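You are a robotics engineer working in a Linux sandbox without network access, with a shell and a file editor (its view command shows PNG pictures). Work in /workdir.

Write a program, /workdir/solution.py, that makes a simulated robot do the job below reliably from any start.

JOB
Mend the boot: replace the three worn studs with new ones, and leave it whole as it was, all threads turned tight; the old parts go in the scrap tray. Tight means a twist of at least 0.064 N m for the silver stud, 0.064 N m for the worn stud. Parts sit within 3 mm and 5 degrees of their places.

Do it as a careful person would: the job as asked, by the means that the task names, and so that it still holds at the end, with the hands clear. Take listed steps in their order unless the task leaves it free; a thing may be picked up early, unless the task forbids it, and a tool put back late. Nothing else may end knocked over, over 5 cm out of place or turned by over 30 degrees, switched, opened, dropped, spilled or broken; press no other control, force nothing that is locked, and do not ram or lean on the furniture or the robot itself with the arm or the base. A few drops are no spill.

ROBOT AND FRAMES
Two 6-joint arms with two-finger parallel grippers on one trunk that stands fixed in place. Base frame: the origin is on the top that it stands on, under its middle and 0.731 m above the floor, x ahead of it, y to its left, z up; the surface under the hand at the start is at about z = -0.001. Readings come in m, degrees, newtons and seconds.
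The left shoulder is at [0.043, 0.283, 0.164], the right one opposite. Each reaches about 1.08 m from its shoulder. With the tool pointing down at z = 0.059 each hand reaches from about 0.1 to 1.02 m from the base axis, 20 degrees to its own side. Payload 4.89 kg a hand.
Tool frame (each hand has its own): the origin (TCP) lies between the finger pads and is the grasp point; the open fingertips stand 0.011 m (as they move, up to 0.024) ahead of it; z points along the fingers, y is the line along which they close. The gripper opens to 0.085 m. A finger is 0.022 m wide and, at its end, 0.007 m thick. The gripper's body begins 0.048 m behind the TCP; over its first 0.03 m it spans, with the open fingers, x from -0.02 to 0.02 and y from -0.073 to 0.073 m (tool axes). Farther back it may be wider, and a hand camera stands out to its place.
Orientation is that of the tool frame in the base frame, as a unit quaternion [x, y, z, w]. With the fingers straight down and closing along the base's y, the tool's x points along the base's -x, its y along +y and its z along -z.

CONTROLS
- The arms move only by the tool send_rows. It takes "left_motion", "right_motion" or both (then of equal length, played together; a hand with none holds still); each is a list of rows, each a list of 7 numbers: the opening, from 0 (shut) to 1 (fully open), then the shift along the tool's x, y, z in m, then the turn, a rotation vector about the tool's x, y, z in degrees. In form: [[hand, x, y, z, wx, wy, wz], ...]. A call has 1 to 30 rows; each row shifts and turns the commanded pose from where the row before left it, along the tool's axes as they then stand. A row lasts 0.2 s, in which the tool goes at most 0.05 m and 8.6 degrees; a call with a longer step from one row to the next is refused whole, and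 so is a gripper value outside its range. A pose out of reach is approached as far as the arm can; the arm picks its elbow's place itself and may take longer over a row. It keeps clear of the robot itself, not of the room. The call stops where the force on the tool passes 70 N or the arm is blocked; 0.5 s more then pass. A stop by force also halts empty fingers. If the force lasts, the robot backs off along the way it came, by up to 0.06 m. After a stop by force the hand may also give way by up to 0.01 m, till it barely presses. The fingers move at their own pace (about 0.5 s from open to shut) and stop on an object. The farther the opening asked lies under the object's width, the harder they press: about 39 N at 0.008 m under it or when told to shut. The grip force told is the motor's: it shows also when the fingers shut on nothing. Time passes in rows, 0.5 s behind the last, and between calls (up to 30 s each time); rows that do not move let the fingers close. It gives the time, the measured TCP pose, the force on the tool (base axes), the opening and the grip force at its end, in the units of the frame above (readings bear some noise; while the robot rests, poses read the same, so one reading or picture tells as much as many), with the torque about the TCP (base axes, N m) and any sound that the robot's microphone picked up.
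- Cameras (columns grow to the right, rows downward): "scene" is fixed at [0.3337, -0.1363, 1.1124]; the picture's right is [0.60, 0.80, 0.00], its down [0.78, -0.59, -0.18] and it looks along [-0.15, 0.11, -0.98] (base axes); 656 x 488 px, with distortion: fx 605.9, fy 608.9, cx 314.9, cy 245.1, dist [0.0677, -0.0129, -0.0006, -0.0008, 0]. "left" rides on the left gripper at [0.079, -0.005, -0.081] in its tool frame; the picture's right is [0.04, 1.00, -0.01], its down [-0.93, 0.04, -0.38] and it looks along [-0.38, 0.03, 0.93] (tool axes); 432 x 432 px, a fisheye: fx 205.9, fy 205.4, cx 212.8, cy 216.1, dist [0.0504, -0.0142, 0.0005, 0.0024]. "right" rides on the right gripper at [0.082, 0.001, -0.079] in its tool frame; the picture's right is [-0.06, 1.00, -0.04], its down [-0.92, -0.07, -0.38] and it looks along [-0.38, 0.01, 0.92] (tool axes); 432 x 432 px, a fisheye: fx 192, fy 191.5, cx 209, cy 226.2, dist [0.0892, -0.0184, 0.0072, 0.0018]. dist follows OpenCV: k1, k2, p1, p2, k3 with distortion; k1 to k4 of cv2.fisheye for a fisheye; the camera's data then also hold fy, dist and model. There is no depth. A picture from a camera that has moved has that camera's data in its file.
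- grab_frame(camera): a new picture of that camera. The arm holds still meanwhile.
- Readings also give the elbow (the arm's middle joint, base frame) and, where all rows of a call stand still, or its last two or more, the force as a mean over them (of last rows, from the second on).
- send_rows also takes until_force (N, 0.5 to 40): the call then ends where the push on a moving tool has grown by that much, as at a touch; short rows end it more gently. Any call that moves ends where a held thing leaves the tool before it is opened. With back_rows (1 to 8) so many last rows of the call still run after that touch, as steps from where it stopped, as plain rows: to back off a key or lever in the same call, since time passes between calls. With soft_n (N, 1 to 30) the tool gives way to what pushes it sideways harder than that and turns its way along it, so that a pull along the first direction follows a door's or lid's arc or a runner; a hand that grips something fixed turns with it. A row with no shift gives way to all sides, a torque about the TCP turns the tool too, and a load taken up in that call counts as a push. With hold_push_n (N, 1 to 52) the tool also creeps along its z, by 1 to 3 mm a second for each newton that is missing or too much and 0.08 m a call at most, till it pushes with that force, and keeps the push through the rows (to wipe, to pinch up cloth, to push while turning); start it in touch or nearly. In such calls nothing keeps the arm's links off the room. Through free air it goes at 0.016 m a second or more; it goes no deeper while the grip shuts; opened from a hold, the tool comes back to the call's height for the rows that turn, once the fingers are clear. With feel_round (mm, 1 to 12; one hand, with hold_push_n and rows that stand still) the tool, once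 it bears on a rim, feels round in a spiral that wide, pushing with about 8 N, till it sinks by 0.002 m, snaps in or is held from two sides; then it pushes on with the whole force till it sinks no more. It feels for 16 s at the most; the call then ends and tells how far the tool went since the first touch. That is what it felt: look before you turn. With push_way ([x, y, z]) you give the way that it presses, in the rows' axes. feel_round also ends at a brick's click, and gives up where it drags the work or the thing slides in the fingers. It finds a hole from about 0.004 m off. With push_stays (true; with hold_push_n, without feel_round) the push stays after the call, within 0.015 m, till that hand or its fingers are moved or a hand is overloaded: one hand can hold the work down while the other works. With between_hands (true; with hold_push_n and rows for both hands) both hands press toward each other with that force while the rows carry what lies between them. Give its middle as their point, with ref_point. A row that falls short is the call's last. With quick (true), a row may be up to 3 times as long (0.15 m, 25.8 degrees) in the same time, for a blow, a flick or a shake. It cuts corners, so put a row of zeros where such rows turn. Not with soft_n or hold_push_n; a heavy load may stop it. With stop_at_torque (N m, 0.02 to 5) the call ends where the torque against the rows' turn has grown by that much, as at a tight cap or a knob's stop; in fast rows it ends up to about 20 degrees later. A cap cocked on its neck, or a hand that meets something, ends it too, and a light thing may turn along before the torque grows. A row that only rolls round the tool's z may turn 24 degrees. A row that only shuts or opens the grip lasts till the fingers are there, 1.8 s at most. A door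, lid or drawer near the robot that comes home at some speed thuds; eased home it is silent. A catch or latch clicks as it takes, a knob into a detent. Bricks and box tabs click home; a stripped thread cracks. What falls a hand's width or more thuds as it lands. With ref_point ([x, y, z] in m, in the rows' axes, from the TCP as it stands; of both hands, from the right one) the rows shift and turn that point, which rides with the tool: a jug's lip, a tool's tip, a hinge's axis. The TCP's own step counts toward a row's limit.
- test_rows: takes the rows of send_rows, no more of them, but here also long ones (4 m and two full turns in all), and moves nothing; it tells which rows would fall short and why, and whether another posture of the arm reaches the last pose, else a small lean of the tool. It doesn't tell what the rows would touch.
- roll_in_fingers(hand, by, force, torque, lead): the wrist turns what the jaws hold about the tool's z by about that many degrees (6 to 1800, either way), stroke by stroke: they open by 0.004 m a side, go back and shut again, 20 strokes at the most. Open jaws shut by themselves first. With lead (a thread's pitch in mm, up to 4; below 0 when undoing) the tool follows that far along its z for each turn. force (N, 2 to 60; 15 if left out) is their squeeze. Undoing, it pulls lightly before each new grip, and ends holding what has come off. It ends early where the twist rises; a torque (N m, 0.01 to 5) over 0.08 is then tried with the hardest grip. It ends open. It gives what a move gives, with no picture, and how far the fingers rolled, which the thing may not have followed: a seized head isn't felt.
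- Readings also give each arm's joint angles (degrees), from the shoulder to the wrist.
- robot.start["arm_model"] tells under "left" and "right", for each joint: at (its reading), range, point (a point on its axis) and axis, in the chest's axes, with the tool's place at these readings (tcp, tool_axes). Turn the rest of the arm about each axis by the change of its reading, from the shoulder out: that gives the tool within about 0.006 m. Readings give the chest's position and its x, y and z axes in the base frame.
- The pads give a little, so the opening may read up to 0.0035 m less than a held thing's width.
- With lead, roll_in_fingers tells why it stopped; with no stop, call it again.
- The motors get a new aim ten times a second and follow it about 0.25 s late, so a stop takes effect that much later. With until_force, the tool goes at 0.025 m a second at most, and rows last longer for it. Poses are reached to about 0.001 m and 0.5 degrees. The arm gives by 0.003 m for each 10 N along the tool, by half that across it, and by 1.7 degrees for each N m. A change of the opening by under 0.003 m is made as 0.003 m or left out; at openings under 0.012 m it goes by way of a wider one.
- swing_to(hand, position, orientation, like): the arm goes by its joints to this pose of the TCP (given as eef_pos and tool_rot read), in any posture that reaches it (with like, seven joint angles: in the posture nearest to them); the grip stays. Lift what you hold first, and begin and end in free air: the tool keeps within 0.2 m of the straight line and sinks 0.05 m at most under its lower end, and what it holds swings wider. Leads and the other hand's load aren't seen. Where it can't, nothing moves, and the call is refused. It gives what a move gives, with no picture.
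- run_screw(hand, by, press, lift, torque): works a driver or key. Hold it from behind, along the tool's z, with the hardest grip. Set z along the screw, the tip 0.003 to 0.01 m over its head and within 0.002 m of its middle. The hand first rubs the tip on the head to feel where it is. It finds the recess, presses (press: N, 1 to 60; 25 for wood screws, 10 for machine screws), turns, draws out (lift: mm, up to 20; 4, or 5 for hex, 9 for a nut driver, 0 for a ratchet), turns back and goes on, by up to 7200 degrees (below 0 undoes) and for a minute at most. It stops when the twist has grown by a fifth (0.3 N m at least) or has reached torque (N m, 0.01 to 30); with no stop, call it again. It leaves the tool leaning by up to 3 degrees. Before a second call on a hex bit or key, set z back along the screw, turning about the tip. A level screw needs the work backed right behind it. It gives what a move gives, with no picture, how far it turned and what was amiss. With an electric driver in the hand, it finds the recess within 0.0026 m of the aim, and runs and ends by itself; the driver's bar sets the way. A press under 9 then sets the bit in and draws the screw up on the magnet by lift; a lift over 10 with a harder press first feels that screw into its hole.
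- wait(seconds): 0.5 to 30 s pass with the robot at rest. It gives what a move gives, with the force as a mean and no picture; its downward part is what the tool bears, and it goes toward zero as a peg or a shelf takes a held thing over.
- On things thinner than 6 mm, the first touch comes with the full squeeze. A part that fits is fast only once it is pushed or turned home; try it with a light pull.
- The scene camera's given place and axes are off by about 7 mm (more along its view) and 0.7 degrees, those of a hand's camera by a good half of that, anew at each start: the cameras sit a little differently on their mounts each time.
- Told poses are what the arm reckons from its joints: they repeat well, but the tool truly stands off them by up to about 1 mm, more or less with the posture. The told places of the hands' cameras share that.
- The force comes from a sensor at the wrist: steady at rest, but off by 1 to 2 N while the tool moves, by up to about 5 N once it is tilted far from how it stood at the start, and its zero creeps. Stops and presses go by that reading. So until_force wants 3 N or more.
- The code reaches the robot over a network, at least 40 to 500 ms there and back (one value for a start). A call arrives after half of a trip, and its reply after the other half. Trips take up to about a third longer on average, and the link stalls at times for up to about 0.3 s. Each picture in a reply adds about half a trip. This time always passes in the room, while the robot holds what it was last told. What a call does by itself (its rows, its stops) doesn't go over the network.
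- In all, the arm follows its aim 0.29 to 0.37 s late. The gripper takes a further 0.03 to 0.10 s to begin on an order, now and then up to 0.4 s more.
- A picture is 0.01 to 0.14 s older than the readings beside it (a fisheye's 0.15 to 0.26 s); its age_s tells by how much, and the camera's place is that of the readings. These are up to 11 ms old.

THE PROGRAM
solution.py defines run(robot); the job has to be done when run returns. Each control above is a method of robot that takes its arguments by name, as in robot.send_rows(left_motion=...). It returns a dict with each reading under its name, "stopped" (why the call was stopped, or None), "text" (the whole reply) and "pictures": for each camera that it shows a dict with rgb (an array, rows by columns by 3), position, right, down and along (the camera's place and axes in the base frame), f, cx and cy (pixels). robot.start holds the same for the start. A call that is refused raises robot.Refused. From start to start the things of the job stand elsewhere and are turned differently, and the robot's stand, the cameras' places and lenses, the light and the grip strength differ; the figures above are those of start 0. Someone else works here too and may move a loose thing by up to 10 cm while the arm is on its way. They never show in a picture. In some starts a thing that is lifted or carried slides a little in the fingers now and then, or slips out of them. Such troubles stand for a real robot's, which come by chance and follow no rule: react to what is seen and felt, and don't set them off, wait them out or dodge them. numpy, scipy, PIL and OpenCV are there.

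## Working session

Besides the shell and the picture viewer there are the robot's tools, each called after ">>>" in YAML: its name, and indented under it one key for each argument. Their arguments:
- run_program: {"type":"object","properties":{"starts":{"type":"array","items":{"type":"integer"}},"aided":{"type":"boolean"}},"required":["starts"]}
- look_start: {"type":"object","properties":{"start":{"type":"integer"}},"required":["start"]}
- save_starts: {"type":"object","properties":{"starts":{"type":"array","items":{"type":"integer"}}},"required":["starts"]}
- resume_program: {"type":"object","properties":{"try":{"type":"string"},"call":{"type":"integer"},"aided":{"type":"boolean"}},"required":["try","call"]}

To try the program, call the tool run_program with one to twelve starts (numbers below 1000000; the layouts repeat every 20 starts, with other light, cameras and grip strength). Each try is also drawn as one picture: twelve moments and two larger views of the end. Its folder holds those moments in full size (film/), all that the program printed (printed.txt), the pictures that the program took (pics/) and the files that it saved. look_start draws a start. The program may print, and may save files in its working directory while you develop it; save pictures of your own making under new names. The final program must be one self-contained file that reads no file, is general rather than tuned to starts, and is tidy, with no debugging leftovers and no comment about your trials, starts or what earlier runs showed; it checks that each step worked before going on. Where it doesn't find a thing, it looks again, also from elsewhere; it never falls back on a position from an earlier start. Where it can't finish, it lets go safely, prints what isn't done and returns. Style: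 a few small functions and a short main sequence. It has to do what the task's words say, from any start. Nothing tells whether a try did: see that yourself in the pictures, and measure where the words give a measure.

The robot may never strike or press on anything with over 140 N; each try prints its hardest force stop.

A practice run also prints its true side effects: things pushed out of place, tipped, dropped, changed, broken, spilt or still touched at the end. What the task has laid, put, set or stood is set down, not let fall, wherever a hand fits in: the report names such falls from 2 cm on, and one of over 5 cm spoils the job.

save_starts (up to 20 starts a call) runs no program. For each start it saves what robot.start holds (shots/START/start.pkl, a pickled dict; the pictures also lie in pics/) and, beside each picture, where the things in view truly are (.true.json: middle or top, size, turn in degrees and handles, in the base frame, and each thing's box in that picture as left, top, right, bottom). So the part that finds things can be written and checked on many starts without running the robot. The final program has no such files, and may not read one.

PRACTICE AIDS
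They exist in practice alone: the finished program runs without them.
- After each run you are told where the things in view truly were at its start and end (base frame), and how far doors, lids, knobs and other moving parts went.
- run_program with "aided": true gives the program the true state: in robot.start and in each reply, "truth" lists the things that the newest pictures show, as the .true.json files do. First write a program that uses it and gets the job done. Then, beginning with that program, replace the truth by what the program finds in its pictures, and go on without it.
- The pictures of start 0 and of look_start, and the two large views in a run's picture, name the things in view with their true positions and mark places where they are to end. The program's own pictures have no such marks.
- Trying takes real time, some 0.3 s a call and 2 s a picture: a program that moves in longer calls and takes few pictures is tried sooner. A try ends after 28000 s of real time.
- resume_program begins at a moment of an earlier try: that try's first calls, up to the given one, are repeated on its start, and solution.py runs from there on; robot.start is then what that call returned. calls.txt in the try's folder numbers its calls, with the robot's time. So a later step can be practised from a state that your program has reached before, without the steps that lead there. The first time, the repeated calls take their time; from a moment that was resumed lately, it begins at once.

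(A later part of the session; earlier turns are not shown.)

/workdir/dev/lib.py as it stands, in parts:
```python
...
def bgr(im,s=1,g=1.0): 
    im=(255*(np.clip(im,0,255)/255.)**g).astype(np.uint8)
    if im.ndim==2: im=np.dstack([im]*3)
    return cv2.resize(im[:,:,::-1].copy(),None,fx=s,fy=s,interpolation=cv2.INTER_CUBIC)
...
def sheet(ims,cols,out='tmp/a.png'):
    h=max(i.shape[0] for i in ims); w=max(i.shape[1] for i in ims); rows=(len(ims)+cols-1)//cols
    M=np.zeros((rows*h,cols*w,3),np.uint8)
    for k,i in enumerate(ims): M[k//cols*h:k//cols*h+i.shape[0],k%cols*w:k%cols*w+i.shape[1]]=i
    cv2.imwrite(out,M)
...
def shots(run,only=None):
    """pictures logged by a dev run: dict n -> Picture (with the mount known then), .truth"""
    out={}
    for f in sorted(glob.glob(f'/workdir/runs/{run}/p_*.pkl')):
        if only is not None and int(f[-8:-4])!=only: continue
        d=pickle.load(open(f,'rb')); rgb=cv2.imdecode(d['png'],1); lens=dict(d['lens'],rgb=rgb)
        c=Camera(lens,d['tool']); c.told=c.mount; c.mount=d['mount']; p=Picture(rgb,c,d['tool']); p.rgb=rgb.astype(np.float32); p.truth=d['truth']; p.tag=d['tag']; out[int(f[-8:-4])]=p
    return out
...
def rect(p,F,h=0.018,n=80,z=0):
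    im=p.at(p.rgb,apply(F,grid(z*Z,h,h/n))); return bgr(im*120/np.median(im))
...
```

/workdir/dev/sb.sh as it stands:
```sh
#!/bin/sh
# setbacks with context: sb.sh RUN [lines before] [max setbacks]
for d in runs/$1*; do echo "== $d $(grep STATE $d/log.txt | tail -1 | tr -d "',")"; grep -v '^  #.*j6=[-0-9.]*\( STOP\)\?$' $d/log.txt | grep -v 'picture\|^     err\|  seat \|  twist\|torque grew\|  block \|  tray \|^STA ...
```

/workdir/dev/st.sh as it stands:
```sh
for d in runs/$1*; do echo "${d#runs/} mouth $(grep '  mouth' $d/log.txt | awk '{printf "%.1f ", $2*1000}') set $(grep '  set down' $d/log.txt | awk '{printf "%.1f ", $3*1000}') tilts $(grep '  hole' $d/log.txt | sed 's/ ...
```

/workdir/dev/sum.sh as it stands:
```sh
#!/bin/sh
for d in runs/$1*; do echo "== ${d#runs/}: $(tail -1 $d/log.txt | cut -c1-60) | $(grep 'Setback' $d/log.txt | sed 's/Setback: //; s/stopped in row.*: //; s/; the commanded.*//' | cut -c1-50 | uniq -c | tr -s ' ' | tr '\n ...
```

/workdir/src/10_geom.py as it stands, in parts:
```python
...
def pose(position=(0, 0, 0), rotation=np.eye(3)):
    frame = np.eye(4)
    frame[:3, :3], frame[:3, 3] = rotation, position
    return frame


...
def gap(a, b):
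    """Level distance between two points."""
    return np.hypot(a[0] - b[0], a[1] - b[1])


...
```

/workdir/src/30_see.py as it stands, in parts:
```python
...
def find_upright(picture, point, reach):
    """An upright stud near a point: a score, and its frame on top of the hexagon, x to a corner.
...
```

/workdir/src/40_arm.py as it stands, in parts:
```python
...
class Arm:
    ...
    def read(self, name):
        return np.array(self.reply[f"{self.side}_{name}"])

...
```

>>> run_program:
  starts: [101,103,104,105,106,107,111,112,115,116,117,114]
  aided: true

```text
start 101: the program ran to its end; ended at 1198 s after 630 calls; force stops 0; side effects: none; picture: runs/040_start101/film.png
truly, at the start (base frame, m): silver stud middle [0.133, -0.222, -0.001], turned 175.0 degrees; silver stud middle [0.284, 0.101, 0.145], turned -91.0 degrees; silver stud middle [0.232, -0.024, 0.145], turned -91.0 degrees; silver stud middle [0.213, -0.246, 0.016], turned 114.0 degrees; silver stud middle [0.176, -0.339, -0.001], turned -174.0 degrees; silver stud middle [0.279, -0.085, 0.145], turned -91.0 degrees; worn stud middle [0.243, 0.102, 0.145], turned -91.0 degrees; worn stud middle [0.29, -0.025, 0.145], turned -91.0 degrees; worn stud middle [0.234, -0.084, 0.145], turned -91.0 degrees; scrap tray top [0.321, -0.255, -0.004], turned -88.0 degrees; scrap tray middle [0.321, -0.255, 0.003], turned -88.0 degrees; stud block middle [0.213, -0.246, 0.001], turned -103.0 degrees; rugby boot middle [0.261, 0.003, 0.065], turned -91.0 degrees
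truly, at the end (base frame, m): silver stud middle [0.233, -0.084, 0.145], turned 21.0 degrees; silver stud middle [0.283, 0.101, 0.145], turned -91.0 degrees; silver stud middle [0.231, -0.024, 0.145], turned -91.0 degrees; silver stud middle [0.242, 0.102, 0.145], turned 160.0 degrees; silver stud middle [0.289, -0.025, 0.145], turned 31.0 degrees; silver stud middle [0.279, -0.085, 0.145], turned -91.0 degrees; worn stud middle [0.317, -0.236, 0.008], turned 90.0 degrees; worn stud middle [0.321, -0.274, 0.008], turned 119.0 degrees; worn stud middle [0.337, -0.235, 0.008], turned 30.0 degrees; scrap tray top [0.321, -0.255, -0.004], turned -88.0 degrees; rugby boot middle [0.261, 0.003, 0.065], turned -91.0 degrees; scrap tray middle [0.321, -0.255, 0.003], turned -88.0 degrees; stud block middle [0.214, -0.246, 0.001], turned -103.0 degrees

start 103: the program ran to its end; ended at 1238 s after 626 calls; force stops 0; side effects: none; picture: runs/040_start103/film.png
truly, at the start (base frame, m): silver stud middle [0.095, -0.067, 0.004], turned 41.0 degrees; silver stud middle [0.272, 0.125, 0.149], turned -97.0 degrees; silver stud middle [0.208, 0.006, 0.149], turned -97.0 degrees; silver stud middle [0.186, -0.256, 0.02], turned 23.0 degrees; silver stud middle [0.139, -0.206, 0.004], turned -168.0 degrees; silver stud middle [0.249, -0.059, 0.149], turned -97.0 degrees; worn stud middle [0.231, 0.13, 0.149], turned -97.0 degrees; worn stud middle [0.265, -0.001, 0.149], turned -97.0 degrees; worn stud middle [0.204, -0.054, 0.149], turned -97.0 degrees; scrap tray top [0.345, -0.199, 0.0], turned -91.0 degrees; rugby boot middle [0.24, 0.031, 0.07], turned -97.0 degrees
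truly, at the end (base frame, m): silver stud middle [0.204, -0.054, 0.149], turned -40.0 degrees; silver stud middle [0.272, 0.125, 0.149], turned -97.0 degrees; silver stud middle [0.208, 0.006, 0.149], turned -97.0 degrees; silver stud middle [0.231, 0.13, 0.149], turned 99.0 degrees; silver stud middle [0.265, -0.001, 0.149], turned 30.0 degrees; silver stud middle [0.249, -0.059, 0.149], turned -97.0 degrees; worn stud middle [0.343, -0.179, 0.012], turned 120.0 degrees; worn stud middle [0.343, -0.22, 0.012], turned 120.0 degrees; worn stud middle [0.344, -0.2, 0.012], turned 120.0 degrees; scrap tray top [0.345, -0.199, 0.0], turned -91.0 degrees; rugby boot middle [0.24, 0.031, 0.07], turned -97.0 degrees; scrap tray middle [0.345, -0.199, 0.007], turned -91.0 degrees

start 104: the program ran to its end; ended at 1412 s after 726 calls; force stops 0; side effects: none; picture: runs/040_start104/film.png
truly, at the start (base frame, m): silver stud middle [0.165, -0.347, 0.002], turned -100.0 degrees; silver stud middle [0.312, 0.076, 0.147], turned -94.0 degrees; silver stud middle [0.254, -0.047, 0.147], turned -94.0 degrees; silver stud middle [0.271, -0.275, 0.018], turned -6.0 degrees; silver stud middle [0.192, -0.195, 0.002], turned 56.0 degrees; silver stud middle [0.299, -0.11, 0.147], turned -94.0 degrees; worn stud middle [0.271, 0.079, 0.147], turned -94.0 degrees; worn stud middle [0.312, -0.05, 0.147], turned -94.0 degrees; worn stud middle [0.253, -0.107, 0.147], turned -94.0 degrees; scrap tray top [0.398, -0.283, -0.002], turned -93.0 degrees; scrap tray middle [0.398, -0.283, 0.005], turned -93.0 degrees; rugby boot middle [0.285, -0.02, 0.067], turned -94.0 degrees; stud block middle [0.271, -0.275, 0.003], turned -75.0 degrees
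truly, at the end (base frame, m): silver stud middle [0.314, -0.051, 0.147], turned 31.0 degrees; silver stud middle [0.256, -0.047, 0.147], turned -94.0 degrees; silver stud middle [0.273, 0.078, 0.147], turned 40.0 degrees; silver stud middle [0.254, -0.107, 0.147], turned 20.0 degrees; silver stud middle [0.3, -0.11, 0.147], turned -94.0 degrees; worn stud middle [0.399, -0.264, 0.01], turned 120.0 degrees; worn stud middle [0.396, -0.304, 0.01], turned 120.0 degrees; worn stud middle [0.398, -0.284, 0.01], turned 120.0 degrees; scrap tray top [0.398, -0.283, -0.002], turned -93.0 degrees; rugby boot middle [0.287, -0.021, 0.067], turned -94.0 degrees; stud block middle [0.271, -0.275, 0.003], turned -75.0 degrees

start 105: the program ran to its end; ended at 1122 s after 605 calls; force stops 0; side effects: none; picture: runs/040_start105/film.png
truly, at the start (base frame, m): silver stud middle [0.18, -0.328, 0.002], turned -105.0 degrees; silver stud middle [0.297, 0.167, 0.148], turned -95.0 degrees; silver stud middle [0.237, 0.046, 0.148], turned -95.0 degrees; silver stud middle [0.223, -0.176, 0.018], turned 60.0 degrees; silver stud middle [0.164, -0.291, 0.002], turned -49.0 degrees; silver stud middle [0.281, -0.018, 0.148], turned -95.0 degrees; worn stud middle [0.257, 0.171, 0.148], turned -95.0 degrees; worn stud middle [0.295, 0.041, 0.148], turned -95.0 degrees; worn stud middle [0.235, -0.014, 0.148], turned -95.0 degrees; scrap tray top [0.34, -0.178, -0.002], turned -89.0 degrees; rugby boot middle [0.269, 0.072, 0.068], turned -95.0 degrees
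truly, at the end (base frame, m): silver stud middle [0.258, 0.171, 0.148], turned 47.0 degrees; worn stud middle [0.338, -0.159, 0.01], turned 90.0 degrees; worn stud middle [0.339, -0.198, 0.01], turned 120.0 degrees; worn stud middle [0.339, -0.139, 0.01], turned 119.0 degrees; scrap tray top [0.34, -0.178, -0.002], turned -89.0 degrees; rugby boot middle [0.27, 0.071, 0.068], turned -95.0 degrees; scrap tray middle [0.34, -0.178, 0.005], turned -89.0 degrees; stud block middle [0.223, -0.176, 0.003], turned -98.0 degrees

start 106: the program ran to its end; ended at 1163 s after 650 calls; force stops 0; side effects: none; picture: runs/040_start106/film.png
truly, at the start (base frame, m): silver stud middle [0.119, -0.007, 0.006], turned -16.0 degrees; silver stud middle [0.283, 0.17, 0.151], turned -95.0 degrees; silver stud middle [0.224, 0.049, 0.151], turned -95.0 degrees; silver stud middle [0.187, -0.181, 0.022], turned -10.0 degrees; silver stud middle [0.123, -0.243, 0.006], turned 151.0 degrees; silver stud middle [0.268, -0.015, 0.151], turned -95.0 degrees; worn stud middle [0.243, 0.174, 0.151], turned -95.0 degrees; worn stud middle [0.282, 0.044, 0.151], turned -95.0 degrees; worn stud middle [0.222, -0.011, 0.151], turned -95.0 degrees; scrap tray top [0.314, -0.206, 0.002], turned -84.0 degrees; rugby boot middle [0.255, 0.074, 0.072], turned -95.0 degrees; scrap tray middle [0.314, -0.206, 0.009], turned -84.0 degrees
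truly, at the end (base frame, m): silver stud middle [0.242, 0.173, 0.151], turned 50.0 degrees; worn stud middle [0.31, -0.187, 0.014], turned 120.0 degrees; worn stud middle [0.314, -0.227, 0.014], turned 119.0 degrees; worn stud middle [0.309, -0.166, 0.014], turned 120.0 degrees; scrap tray top [0.314, -0.206, 0.002], turned -84.0 degrees; rugby boot middle [0.255, 0.074, 0.072], turned -95.0 degrees; scrap tray middle [0.314, -0.206, 0.009], turned -84.0 degrees; stud block middle [0.186, -0.181, 0.007], turned -106.0 degrees

start 107: the program ran to its end; ended at 1378 s after 761 calls; force stops 0; side effects: none; picture: runs/040_start107/film.png
truly, at the start (base frame, m): silver stud middle [0.157, 0.053, 0.0], turned -57.0 degrees; silver stud middle [0.29, 0.188, 0.146], turned -91.0 degrees; silver stud middle [0.237, 0.064, 0.146], turned -91.0 degrees; silver stud middle [0.229, -0.172, 0.017], turned -28.0 degrees; silver stud middle [0.154, -0.283, 0.0], turned -160.0 degrees; silver stud middle [0.285, 0.003, 0.146], turned -91.0 degrees; worn stud middle [0.249, 0.189, 0.146], turned -91.0 degrees; worn stud middle [0.295, 0.062, 0.146], turned -91.0 degrees; worn stud middle [0.239, 0.004, 0.146], turned -91.0 degrees; scrap tray top [0.354, -0.152, -0.003], turned -69.0 degrees; rugby boot middle [0.267, 0.091, 0.066], turned -91.0 degrees; scrap tray middle [0.354, -0.152, 0.004], turned -69.0 degrees
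truly, at the end (base frame, m): silver stud middle [0.238, 0.063, 0.146], turned -91.0 degrees; silver stud middle [0.24, 0.003, 0.146], turned -90.0 degrees; silver stud middle [0.286, 0.002, 0.146], turned -91.0 degrees; worn stud middle [0.346, -0.134, 0.009], turned 149.0 degrees; worn stud middle [0.361, -0.171, 0.009], turned 150.0 degrees; worn stud middle [0.353, -0.153, 0.009], turned 150.0 degrees; scrap tray top [0.354, -0.152, -0.003], turned -69.0 degrees; rugby boot middle [0.268, 0.091, 0.066], turned -91.0 degrees; scrap tray middle [0.354, -0.152, 0.004], turned -69.0 degrees; stud block middle [0.23, -0.173, 0.002], turned -76.0 degrees

start 111: the program ran to its end; ended at 1235 s after 591 calls; force stops 0; side effects: none; picture: runs/040_start111/film.png
truly, at the start (base frame, m): silver stud middle [0.181, -0.111, 0.001], turned 33.0 degrees; silver stud middle [0.299, 0.175, 0.147], turned -99.0 degrees; silver stud middle [0.23, 0.059, 0.147], turned -99.0 degrees; silver stud middle [0.217, -0.151, 0.017], turned -38.0 degrees; silver stud middle [0.136, -0.231, 0.001], turned -40.0 degrees; silver stud middle [0.269, -0.008, 0.147], turned -99.0 degrees; worn stud middle [0.259, 0.182, 0.147], turned -99.0 degrees; worn stud middle [0.287, 0.05, 0.147], turned -99.0 degrees; worn stud middle [0.223, -0.001, 0.147], turned -99.0 degrees; scrap tray top [0.312, -0.221, -0.003], turned -94.0 degrees; rugby boot middle [0.263, 0.082, 0.067], turned -99.0 degrees; scrap tray middle [0.312, -0.221, 0.004], turned -94.0 degrees
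truly, at the end (base frame, m): silver stud middle [0.224, -0.001, 0.147], turned -100.0 degrees; silver stud middle [0.23, 0.059, 0.147], turned -99.0 degrees; silver stud middle [0.287, 0.05, 0.147], turned -102.0 degrees; silver stud middle [0.269, -0.008, 0.147], turned -99.0 degrees; worn stud middle [0.312, -0.202, 0.009], turned 120.0 degrees; worn stud middle [0.308, -0.242, 0.009], turned 119.0 degrees; worn stud middle [0.313, -0.183, 0.009], turned 119.0 degrees; scrap tray top [0.312, -0.221, -0.003], turned -94.0 degrees; rugby boot middle [0.263, 0.082, 0.067], turned -99.0 degrees; stud block middle [0.217, -0.151, 0.002], turned -99.0 degrees; scrap tray middle [0.312, -0.221, 0.004], turned -94.0 degrees

start 112: the program ran to its end; ended at 1102 s after 601 calls; force stops 0; side effects: none; picture: runs/040_start112/film.png
truly, at the start (base frame, m): silver stud middle [0.141, -0.17, 0.002], turned 123.0 degrees; silver stud middle [0.288, 0.176, 0.148], turned -93.0 degrees; silver stud middle [0.232, 0.053, 0.148], turned -93.0 degrees; silver stud middle [0.19, -0.178, 0.018], turned 87.0 degrees; silver stud middle [0.225, -0.193, 0.002], turned -109.0 degrees; silver stud middle [0.278, -0.01, 0.148], turned -93.0 degrees; worn stud middle [0.247, 0.178, 0.148], turned -93.0 degrees; worn stud middle [0.29, 0.05, 0.148], turned -93.0 degrees; worn stud middle [0.232, -0.007, 0.148], turned -93.0 degrees; scrap tray top [0.331, -0.2, -0.002], turned -105.0 degrees; scrap tray middle [0.331, -0.2, 0.005], turned -105.0 degrees; rugby boot middle [0.262, 0.079, 0.068], turned -93.0 degrees
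truly, at the end (base frame, m): silver stud middle [0.231, 0.052, 0.148], turned -93.0 degrees; silver stud middle [0.231, -0.008, 0.148], turned -40.0 degrees; silver stud middle [0.277, -0.01, 0.148], turned -93.0 degrees; worn stud middle [0.337, -0.182, 0.01], turned 120.0 degrees; worn stud middle [0.324, -0.221, 0.01], turned 119.0 degrees; worn stud middle [0.33, -0.202, 0.01], turned 90.0 degrees; scrap tray top [0.331, -0.201, -0.002], turned -105.0 degrees; rugby boot middle [0.261, 0.079, 0.068], turned -93.0 degrees; scrap tray middle [0.331, -0.201, 0.005], turned -105.0 degrees; stud block middle [0.19, -0.179, 0.003], turned -94.0 degrees

start 115: the program ran to its end; ended at 1027 s after 564 calls; force stops 0; side effects: none; picture: runs/040_start115/film.png
truly, at the start (base frame, m): silver stud middle [0.043, -0.253, 0.007], turned 82.0 degrees; silver stud middle [0.255, 0.166, 0.152], turned -100.0 degrees; silver stud middle [0.184, 0.051, 0.152], turned -100.0 degrees; silver stud middle [0.164, -0.194, 0.023], turned -166.0 degrees; silver stud middle [0.088, -0.238, 0.007], turned -145.0 degrees; silver stud middle [0.221, -0.017, 0.152], turned -100.0 degrees; worn stud middle [0.215, 0.174, 0.152], turned -100.0 degrees; worn stud middle [0.241, 0.041, 0.152], turned -100.0 degrees; worn stud middle [0.176, -0.008, 0.152], turned -100.0 degrees; scrap tray top [0.296, -0.199, 0.003], turned -90.0 degrees; rugby boot middle [0.217, 0.074, 0.073], turned -100.0 degrees; scrap tray middle [0.296, -0.199, 0.01], turned -90.0 degrees
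truly, at the end (base frame, m): silver stud middle [0.175, -0.008, 0.152], turned 19.0 degrees; silver stud middle [0.256, 0.166, 0.152], turned -101.0 degrees; silver stud middle [0.183, 0.051, 0.152], turned -101.0 degrees; silver stud middle [0.215, 0.173, 0.152], turned -140.0 degrees; silver stud middle [0.24, 0.04, 0.152], turned 30.0 degrees; silver stud middle [0.22, -0.017, 0.152], turned -101.0 degrees; worn stud middle [0.296, -0.181, 0.015], turned 120.0 degrees; worn stud middle [0.295, -0.221, 0.015], turned 119.0 degrees; worn stud middle [0.296, -0.161, 0.015], turned 120.0 degrees; scrap tray top [0.297, -0.2, 0.003], turned -90.0 degrees; rugby boot middle [0.217, 0.073, 0.073], turned -101.0 degrees; scrap tray middle [0.297, -0.2, 0.01], turned -90.0 degrees; stud block middle [0.164, -0.194, 0.008], turned -107.0 degrees

start 116: the program ran to its end; ended at 1235 s after 602 calls; force stops 0; side effects: none; picture: runs/040_start116/film.png
truly, at the start (base frame, m): silver stud middle [0.401, -0.128, 0.004], turned -113.0 degrees; silver stud middle [0.321, 0.016, 0.15], turned -94.0 degrees; silver stud middle [0.263, -0.106, 0.15], turned -94.0 degrees; silver stud middle [0.252, -0.354, 0.021], turned 27.0 degrees; silver stud middle [0.174, -0.117, 0.004], turned 180.0 degrees; silver stud middle [0.308, -0.169, 0.15], turned -94.0 degrees; worn stud middle [0.28, 0.019, 0.15], turned -94.0 degrees; worn stud middle [0.321, -0.11, 0.15], turned -94.0 degrees; worn stud middle [0.262, -0.166, 0.15], turned -94.0 degrees; scrap tray top [0.386, -0.299, 0.001], turned -97.0 degrees; stud block middle [0.252, -0.354, 0.006], turned -75.0 degrees; scrap tray middle [0.386, -0.299, 0.008], turned -97.0 degrees; rugby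 boot middle [0.294, -0.08, 0.07], turned -94.0 degrees
truly, at the end (base frame, m): silver stud middle [0.32, -0.11, 0.15], turned 80.0 degrees; silver stud middle [0.321, 0.016, 0.15], turned -94.0 degrees; silver stud middle [0.262, -0.106, 0.15], turned -94.0 degrees; silver stud middle [0.28, 0.019, 0.15], turned 90.0 degrees; silver stud middle [0.26, -0.166, 0.15], turned 140.0 degrees; silver stud middle [0.306, -0.169, 0.15], turned -94.0 degrees; worn stud middle [0.386, -0.28, 0.013], turned 89.0 degrees; worn stud middle [0.382, -0.32, 0.013], turned 120.0 degrees; worn stud middle [0.38, -0.339, 0.013], turned 120.0 degrees; scrap tray top [0.386, -0.299, 0.001], turned -97.0 degrees; rugby boot middle [0.293, -0.08, 0.07], turned -94.0 degrees

start 117: the program ran to its end; ended at 1138 s after 566 calls; force stops 0; side effects: none; picture: runs/040_start117/film.png
truly, at the start (base frame, m): silver stud middle [0.184, -0.322, 0.002], turned 47.0 degrees; silver stud middle [0.345, 0.078, 0.148], turned -98.0 degrees; silver stud middle [0.279, -0.04, 0.148], turned -98.0 degrees; silver stud middle [0.271, -0.273, 0.019], turned -134.0 degrees; silver stud middle [0.183, -0.091, 0.002], turned -121.0 degrees; silver stud middle [0.32, -0.106, 0.148], turned -98.0 degrees; worn stud middle [0.305, 0.084, 0.148], turned -98.0 degrees; worn stud middle [0.337, -0.048, 0.148], turned -98.0 degrees; worn stud middle [0.274, -0.1, 0.148], turned -98.0 degrees; scrap tray top [0.374, -0.291, -0.001], turned -71.0 degrees; scrap tray middle [0.374, -0.291, 0.006], turned -71.0 degrees; rugby boot middle [0.312, -0.016, 0.068], turned -98.0 degrees; stud block middle [0.271, -0.273, 0.004], turned -80.0 degrees
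truly, at the end (base frame, m): silver stud middle [0.274, -0.1, 0.148], turned 19.0 degrees; silver stud middle [0.279, -0.04, 0.148], turned -98.0 degrees; silver stud middle [0.337, -0.048, 0.148], turned 90.0 degrees; silver stud middle [0.32, -0.106, 0.148], turned -98.0 degrees; worn stud middle [0.366, -0.295, 0.006], turned -152.0 degrees; worn stud middle [0.379, -0.312, 0.011], turned 119.0 degrees; worn stud middle [0.361, -0.255, 0.011], turned 120.0 degrees; scrap tray top [0.374, -0.292, -0.001], turned -71.0 degrees; rugby boot middle [0.312, -0.016, 0.068], turned -98.0 degrees; stud block middle [0.271, -0.272, 0.004], turned -80.0 degrees

start 114: the program ran to its end; ended at 1094 s after 631 calls; force stops 0; side effects: none; picture: runs/040_start114/film.png
truly, at the start (base frame, m): silver stud middle [0.38, 0.001, -0.002], turned -61.0 degrees; silver stud middle [0.269, 0.229, 0.143], turned -81.0 degrees; silver stud middle [0.24, 0.096, 0.143], turned -81.0 degrees; silver stud middle [0.218, -0.186, 0.014], turned 173.0 degrees; silver stud middle [0.132, 0.046, -0.002], turned 42.0 degrees; silver stud middle [0.297, 0.045, 0.143], turned -81.0 degrees; worn stud middle [0.229, 0.222, 0.143], turned -81.0 degrees; worn stud middle [0.297, 0.105, 0.143], turned -81.0 degrees; worn stud middle [0.252, 0.038, 0.143], turned -81.0 degrees; scrap tray top [0.341, -0.16, -0.006], turned -116.0 degrees
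truly, at the end (base frame, m): silver stud middle [0.298, 0.105, 0.143], turned 40.0 degrees; silver stud middle [0.269, 0.228, 0.143], turned -81.0 degrees; silver stud middle [0.24, 0.096, 0.143], turned -81.0 degrees; silver stud middle [0.229, 0.222, 0.143], turned -120.0 degrees; silver stud middle [0.253, 0.037, 0.143], turned -150.0 degrees; silver stud middle [0.298, 0.045, 0.143], turned -81.0 degrees; worn stud middle [0.348, -0.144, 0.006], turned 149.0 degrees; worn stud middle [0.331, -0.179, 0.006], turned 90.0 degrees; worn stud middle [0.357, -0.125, 0.006], turned 90.0 degrees; scrap tray top [0.341, -0.16, -0.006], turned -116.0 degrees; rugby boot middle [0.264, 0.128, 0.064], turned -81.0 degrees; scrap tray middle [0.341, -0.16, 0.001], turned -116.0 degrees; stud block middle [0.218, -0.186, -0.001], turned -78.0 degrees
```

```bash
cd /workdir && sh dev/sum.sh 040 | sed 's/: all six.*|/ |/'; sh dev/st.sh 040 | cut -c10-; sh dev/sb.sh 040 4 4 | grep -v '^==.*tight tight tight tight tight tight' | cut -c1-170
```

```text
== 040_start101: The boot is mended |  0
== 040_start103: The boot is mended |  1 the held thing left the tool; 0
== 040_start104: The boot is mended |  1 the stud was missed; 0
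== 040_start105: The boot is mended |  0
== 040_start106: The boot is mended |  1 a seat of the boot was not seen; 0
== 040_start107: The boot is mended |  1 the stud was missed; 1 the held thing left the tool; 0
== 040_start111: The boot is mended |  0
== 040_start112: The boot is mended |  0
== 040_start114: The boot is mended |  0
== 040_start115: The boot is mended |  0
== 040_start116: The boot is mended |  0
== 040_start117: The boot is mended |  0
101 mouth -1.4 -0.7 -0.1  set -1.4 -2.5 -1.8  tilts 30/17.7 30/17.7  hops 2 tight -0.08 -0.09 -0.08 
103 mouth -0.7 0.5 0.0  set -2.2 -1.4 -2.3  tilts 20/17.6 20/17.6  hops 2 tight -0.1 -0.09 -0.09 
104 mouth -0.6 1.6 0.8  set -1.4 -1.2 1.2  tilts 30/17.6 30/17.6  hops 10 tight -0.09 -0.08 -0.09 
105 mouth 0.4 -0.4 -0.9  set -1.5 -1.8 -1.8  tilts 25/17.5 25/17.5  hops 2 tight -0.26 -0.11 -0.1 
106 mouth -1.1 -1.1 -0.7  set -0.9 -1.8 -1.2  tilts 25/17.6 25/15.2  hops 2 tight -0.08 -0.11 -0.1 
107 mouth -0.5 -0.4 -0.8  set -1.9 -2.7 -2.3  tilts 25/17.5 25/15.6  hops 7 tight -0.1 -0.08 -0.09 
111 mouth -1.0 -0.2 0.0  set -1.7 -1.4 -1.7  tilts 25/17.5 25/17.5  hops 2 tight -0.14 -0.14 -0.1 
112 mouth -1.4 -1.3 1.8  set 1.1 -1.6 1.4  tilts 25/17.6 25/17.6  hops 2 tight -0.08 -0.1 -0.1 
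114 mouth -0.7 -0.9 -0.8  set -0.9 -1.7 -1.6  tilts 20/17.7 25/17.7  hops 2 tight -0.08 -0.1 -0.09 
115 mouth -1.4 -1.4 -1.7  set -1.4 -2.1 -2.1  tilts 20/17.6 25/17.6  hops 2 tight -0.11 -0.09 -0.08 
116 mouth 0.0 -0.8 -0.8  set -1.2 0.2 0.8  tilts 30/17.5 30/17.5  hops 3 tight -0.1 -0.11 -0.08 
117 mouth -0.2 0.7 -0.8  set -2.1 -2.8 -1.9  tilts 25/15.2 30/17.7  hops 2 tight -0.09 -0.09 -0.1 
  examine [ 0.0933 -0.0679  0.0039] 40 0 0.66 0.0
  pick 15.0 yaw -135 cost 2.88 touch -0.0006
  width 0.0216
  #346 t=722.4/647 l30  p=[0.0948, -0.0716, 0.2269] F=[-1.8, 0.7, 1.1] Tz=-0.05 w=0.0124 gf=0.0 j6=-21.2 STOP >> heard: thud | stopped in row 10 (left hand): the held thi
Setback: stopped in row 10 (left hand): the held thing left the tool; the commanded pose is now the measured one
  tight -0.09
  examine [ 0.1656 -0.3452  0.0012] -101 0 0.73 0.02
  pick 0.0 yaw -75 cost 2.86 touch -0.0007
  width 0.012
Setback: the stud was missed
  pushed 0.0
  turned -0.0006
  pull -5.2 0.0001
  tight -0.1
Setback: a seat of the boot was not seen
  examine [0.1571 0.054  0.0006] -58 0 0.67 0.2
  examine [0.1574 0.0542 0.0006] -56 0 0.65 0.2
  pick 0.0 yaw 0 cost 1.36 touch -0.0001
  width 0.0116
Setback: the stud was missed
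--
  examine [ 0.1567 -0.2834  0.0006] -159 0 0.69 0.01
  pick 0.0 yaw -180 cost 1.0 touch 0.0002
  width 0.0175
  #467 t=868.9/768 l8  p=[0.1593, -0.2186, 0.0418] F=[-0.5, 0.2, -0.8] Tz=-0.03 w=0.0123 gf=0.1 j6=98.5 STOP >> stopped in row 6 (left hand): the held thing left the tool
Setback: stopped in row 6 (left hand): the held thing left the tool; the commanded pose is now the measured one
```

```bash
cd /workdir && grep -B8 'Setback' runs/040_start106/log.txt | cut -c1-130; n=$(grep -B1 'Setback' runs/040_start106/log.txt | head -1 | awk '{print substr($1,2)}'); grep '  hole\|  slide\|  hop' runs/040_start104/log.txt runs/040_start107/log.txt -h | awk '/hop/{l=$0;next}{if(l)print l; l=""; print}END{print l}'; cat runs/0{39,40}*/log.txt | grep '  seat' | awk '{print $3}' | sort -n | head -12 | tr '\n' ' '; cat > tmp/u3.py <<E
exec(open('dev/lib.py').read())
p=shots('040_start106',$n)[$n]; t=min((t for t in p.truth if t['name'].endswith('stud')),key=lambda t:gap(t['centre'],p.eye))
c=np.array([*t['centre'][:2],t['foot_top_z'][0]+0.015])
for r in (0.014,0.003):
    s,f=find_upright(p,c,r); print(s,f[:3,3]-c)
sheet([bgr(p.rgb),rect(p,pose(c),0.025,200)],2)
E
python3 tmp/u3.py
```

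```text
  twist 0.23 -99.8 0.0156
  tight -0.1
  #504 t=984.0/904 l1  p=[0.2219, -0.0122, 0.172] F=[0.32, 0.9, 0.17] Tz=-0.02 w=0.0244 gf=0.0 j6=99.3
  #505 t=985.0/905 l1  p=[0.2219, -0.0122, 0.172] F=[0.37, 0.89, 0.17] Tz=-0.01 w=0.0244 gf=0.1 j6=99.3
  #506 t=986.4/905 l3  p=[0.2216, -0.012, 0.1968] F=[0.7, 0.6, -0.1] Tz=-0.03 w=0.0244 gf=0.2 j6=99.3
STATE ['tight', 'fitted', 'fitted', 'tight', 'tight', 'fitted'] set() 0
  #508 t=990.3/908 l14  p=[0.236, 0.2346, 0.2149] F=[0.44, 0.7, 0.39] Tz=-0.01 w=0.0244 gf=0.0 j6=135.6
  #510 picture inspect_seat/tighten
Setback: a seat of the boot was not seen
  hole [-0.0001  0.0004  0.    ] 0.98 tilt 60.0 0.0176
  slide 0.84 -0.0006
  hop 8 [-2.7  0.1 -0.1]
  hole [0.0002 0.0004 0.    ] 1.09 tilt 60.0 0.0176
  slide 0.92 0.0001
  hop 0 [ 0.6  0.3 -0.5]
  hole [ 0.0002  0.0005 -0.    ] 1.01 tilt 65.0 0.0175
  slide 0.79 -0.0011
  hop 1 [ 0.2 -0.  -0.3]
  hole [-0.      0.0004 -0.    ] 1.17 tilt 65.0 0.0156
  slide 0.94 0.0036
  hop 4 [ 0.9  0.9 -0.2]
0.16 0.17 0.18 0.18 0.18 0.18 0.18 0.19 0.19 0.19 0.2 0.2 0.1169573 [-0.0046 -0.0067  0.    ]
0.110388204 [ 0.0005 -0.0003  0.    ]
```

View /workdir/tmp/a.png

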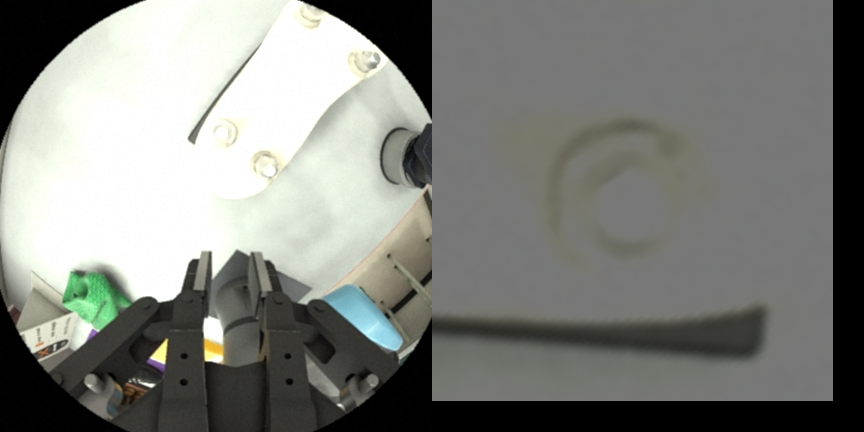

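```bash
cd /workdir && ls && wc -l src/*.py && cat src/80_screw.py src/90_main.py
```

```text
build.sh
data
dev
final.sh
pics
runs
shots
solution.py
src
start0
tmp
   14 src/00_head.py
  191 src/10_geom.py
   58 src/20_camera.py
  183 src/30_see.py
  147 src/40_arm.py
  179 src/50_plan.py
  249 src/60_survey.py
  197 src/70_handle.py
  142 src/80_screw.py
   55 src/90_main.py
 1415 total
# ---------------------------------------------------------------- screwing

def over_upright(arm, bench, foot, roll, step):
    """Hover over a frame, turned by a multiple of a step so that the wrist is near an angle; returns the grip there."""
    options = [(abs(arm.linkage.roll(tool) - roll) / 30, tool) for tool in top_grips(foot, step)]
    grip = Planner(arm, bench, LOOSE, foot[:3, 3]).hover(options, 0.001)
    need(grip is not None, "a stud's place cannot be reached")
    return grip


def take_upright(arm, bench, foot, roll):
    """Grip an upright stud by two flats, with the wrist as near to an angle as its hexagon allows."""
    arm.jaws(LOOSE)
    need(arm.lower(over_upright(arm, bench, foot, roll, 60)) is None, "the fingers did not come down beside the stud")
    arm.send(arm.jaws(FIRM) + arm.rest())
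    need(arm.holding, "the stud was missed")


def screw(arm, angle, pace=23.5, **options):
    """Turn the held stud along its thread; returns why that was stopped, or None."""
    return arm.send(arm.twist(angle, angle / 360 * PITCH, pace), **options)


def regrip(arm, roll, height):
    """Let go of a mounted stud and take it again at a height, with the wrist near an angle."""
    arm.send(arm.jaws(LOOSE))
    back = arm.twist(60 * int((roll - arm.roll) / 60), np.clip(arm.aim[2, 3] - height, -0.002, 0.002))
    stop = arm.send(back + arm.rest() + arm.jaws(FIRM) + arm.rest())
    need(not stop and arm.holding, "the stud was lost between two strokes")


def threaded(arm):
    """Whether the held stud resists a light pull."""
    slack = lifted(arm.aim, arm.tool[2, 3] - arm.aim[2, 3])
    arm.send(arm.rows_through([lifted(slack, 6 * GIVE)]) + arm.rest())
    fast = arm.tool[2, 3] - slack[2, 3] < 2 * GIVE
    print('  pull', round(arm.force[2] - arm.unloaded, 1), round(arm.tool[2, 3] - slack[2, 3], 4))  # DEBUG
    if fast:
        arm.follow([slack])
    return fast


def turn_out(arm):
    """Unscrew the held stud and lift it off."""
    height = arm.aim[2, 3]
    for _ in range(12):
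        height += (ROLL_LIMIT + arm.roll) / 360 * PITCH
        need(not screw(arm, -ROLL_LIMIT - arm.roll), "a stud would not turn")
        if not threaded(arm):
            arm.rise()
            return need(arm.holding, "the stud slipped away")
        regrip(arm, ROLL_LIMIT, height)
    raise Setback("a stud would not come out")


def remove_worn(arm, bench, index):
    """Take a worn stud out of the boot and put it in the scrap tray."""
    seat = inspect_seat(arm, bench, index)
    need(bench.seats[index] == "worn", "the worn stud was not seen on its seat")
    take_upright(arm, bench, seat, ROLL_LIMIT)
    turn_out(arm)
    bench.seats[index] = "empty"
    discard(arm, bench)


def start_thread(arm):
    """Press the held stud lightly into the mouth of its hole and turn it until the thread has taken."""
    z = arm.tool[2, 3]  # DEBUG
    for _ in range(2):
        arm.send(arm.rest(5) + arm.twist(-ROLL_LIMIT - arm.roll), hold_push_n=4)
        print('  pushed', round(arm.tool[2, 3] - z, 4))  # DEBUG
        arm.send(arm.twist(ROLL_LIMIT - arm.roll), hold_push_n=4)
        print('  turned', round(arm.tool[2, 3] - z, 4))  # DEBUG
        need(arm.holding, "the stud slipped away")
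        if threaded(arm):
            return
    raise Setback("the thread did not take")


def nip_up(arm):
    """Turn a stud that has begun to bind by small steps; returns whether it came tight."""
    for _ in range(min(16, int((ROLL_LIMIT - arm.roll) / 2.5))):
        screw(arm, 2.5)
        print('  twist', arm.twisting, arm.roll, arm.width)  # DEBUG
        if arm.twisting > (0.1 if arm.width > FLATS + 0.0003 else 0.17):  # a tight hexagon prises the jaws apart
            return True
    return False


def turn_home(arm, seat, turns):
    """Screw the held stud in until it is tight; returns how many of the expected turns were left over."""
    for _ in range(14):
        if arm.roll > ROLL_LIMIT - 60:
            regrip(arm, -ROLL_LIMIT, seat[2, 3] + GRIP_HEIGHT + max(turns, 0.5) * PITCH)
        start = arm.roll
        tight = screw(arm, ROLL_LIMIT - start, 23.5 if turns > 1.2 else 11, stop_at_torque=0.06) and nip_up(arm)
        turns -= (arm.roll - start) / 360
        if tight:
            print('  tight', round(turns, 2))  # DEBUG
            return turns
    raise Setback("a stud would not come tight")


def take_new(arm, bench):
    """Lift a new stud out of the block."""
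    index = min(bench.filled)
    foot = inspect_hole(arm, bench, index)
    need(foot is not None, "the new stud was not seen in the block")
    take_upright(arm, bench, foot, -ROLL_LIMIT)
    arm.rise()
    bench.filled.remove(index)


def fit_new(arm, bench, index):
    """Screw a new stud into an empty seat."""
    seat = inspect_seat(arm, bench, index)
    need(bench.seats[index] == "empty", "the seat is not empty")
    take_new(arm, bench)
    height = arm.lower(over_upright(arm, bench, lifted(seat, THREAD_LENGTH), -ROLL_LIMIT, 10), 0.007)
    print('  mouth', height)  # DEBUG
    need(height is not None, "the seat was not felt")
    start_thread(arm)
    if turn_home(arm, seat, TURNS - 1) > 1:
        turn_out(arm)
        raise Setback("the thread bound before the stud was home")
    withdraw(arm)
    bench.seats[index] = "tight"


def tighten(arm, bench, index):
    """Make sure that a stud which is already in the boot is tight."""
    seat = inspect_seat(arm, bench, index)
    need(bench.seats[index] == "fitted", "the stud was not seen on its seat")
    take_upright(arm, bench, seat, -ROLL_LIMIT)
    if not threaded(arm):
        start_thread(arm)
    if not nip_up(arm):
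        turn_home(arm, seat, 0)
    withdraw(arm)
    bench.seats[index] = "tight"


# ---------------------------------------------------------------- the job

def next_step(arm, bench):
    """Do the next thing that is left to do; returns whether there was any."""
    print('STATE', bench.seats, bench.filled, len(bench.loose))  # DEBUG
    if bench.loose and not bench.filled:
        clear_away(arm, bench)
        return True
    for state, action in (("empty", fit_new), ("worn", remove_worn), ("fitted", tighten)):
        if state in bench.seats:
            need(bench.filled or state == "fitted", "no new stud is at hand")
            action(arm, bench, bench.seats.index(state))
            return True
    return False


def mend(arm, bench):
    """Look everything over and do what is left to do; returns whether the look found the job done."""
    stow(arm, bench.spare)
    take_stock(arm, bench)
    for steps in range(20):
        if not next_step(arm, bench):
            return steps == 0
    raise Setback("the work does not get on")


def free_hand(arm, bench):
    """Let go of a stud that is fast, lay down one that is not, and take the hand out into the open."""
    if arm.holding and not threaded(arm):
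        arm.rise()
        touch_table(arm, bench, arm.tool[:3, 3], 30)
    withdraw(arm)
    Planner(arm, bench, WIDE).retreat()


def attempt(task, arm, bench):
    """The result of a task, or None after a setback."""
    try:
        return task(arm, bench)
    except (Setback, arm.robot.Refused) as setback:
        print("Setback:", setback)
        bench.trouble = arm.tool[:3, 3]
        return None


def run(robot):
    arm, bench = Arm(robot, "left"), Bench(Arm(robot, "right"))
    arm.jaws(LOOSE)
    for _ in range(ATTEMPTS):
        done = attempt(mend, arm, bench)
        attempt(free_hand, arm, bench)
        if done:
            print("The boot is mended: all six studs are tight and the worn ones are in the tray.")
            return
    print(f"Not done. The seats are: {', '.join(bench.seats)}. Worn studs in the tray: {len(bench.scrapped)}.")
```

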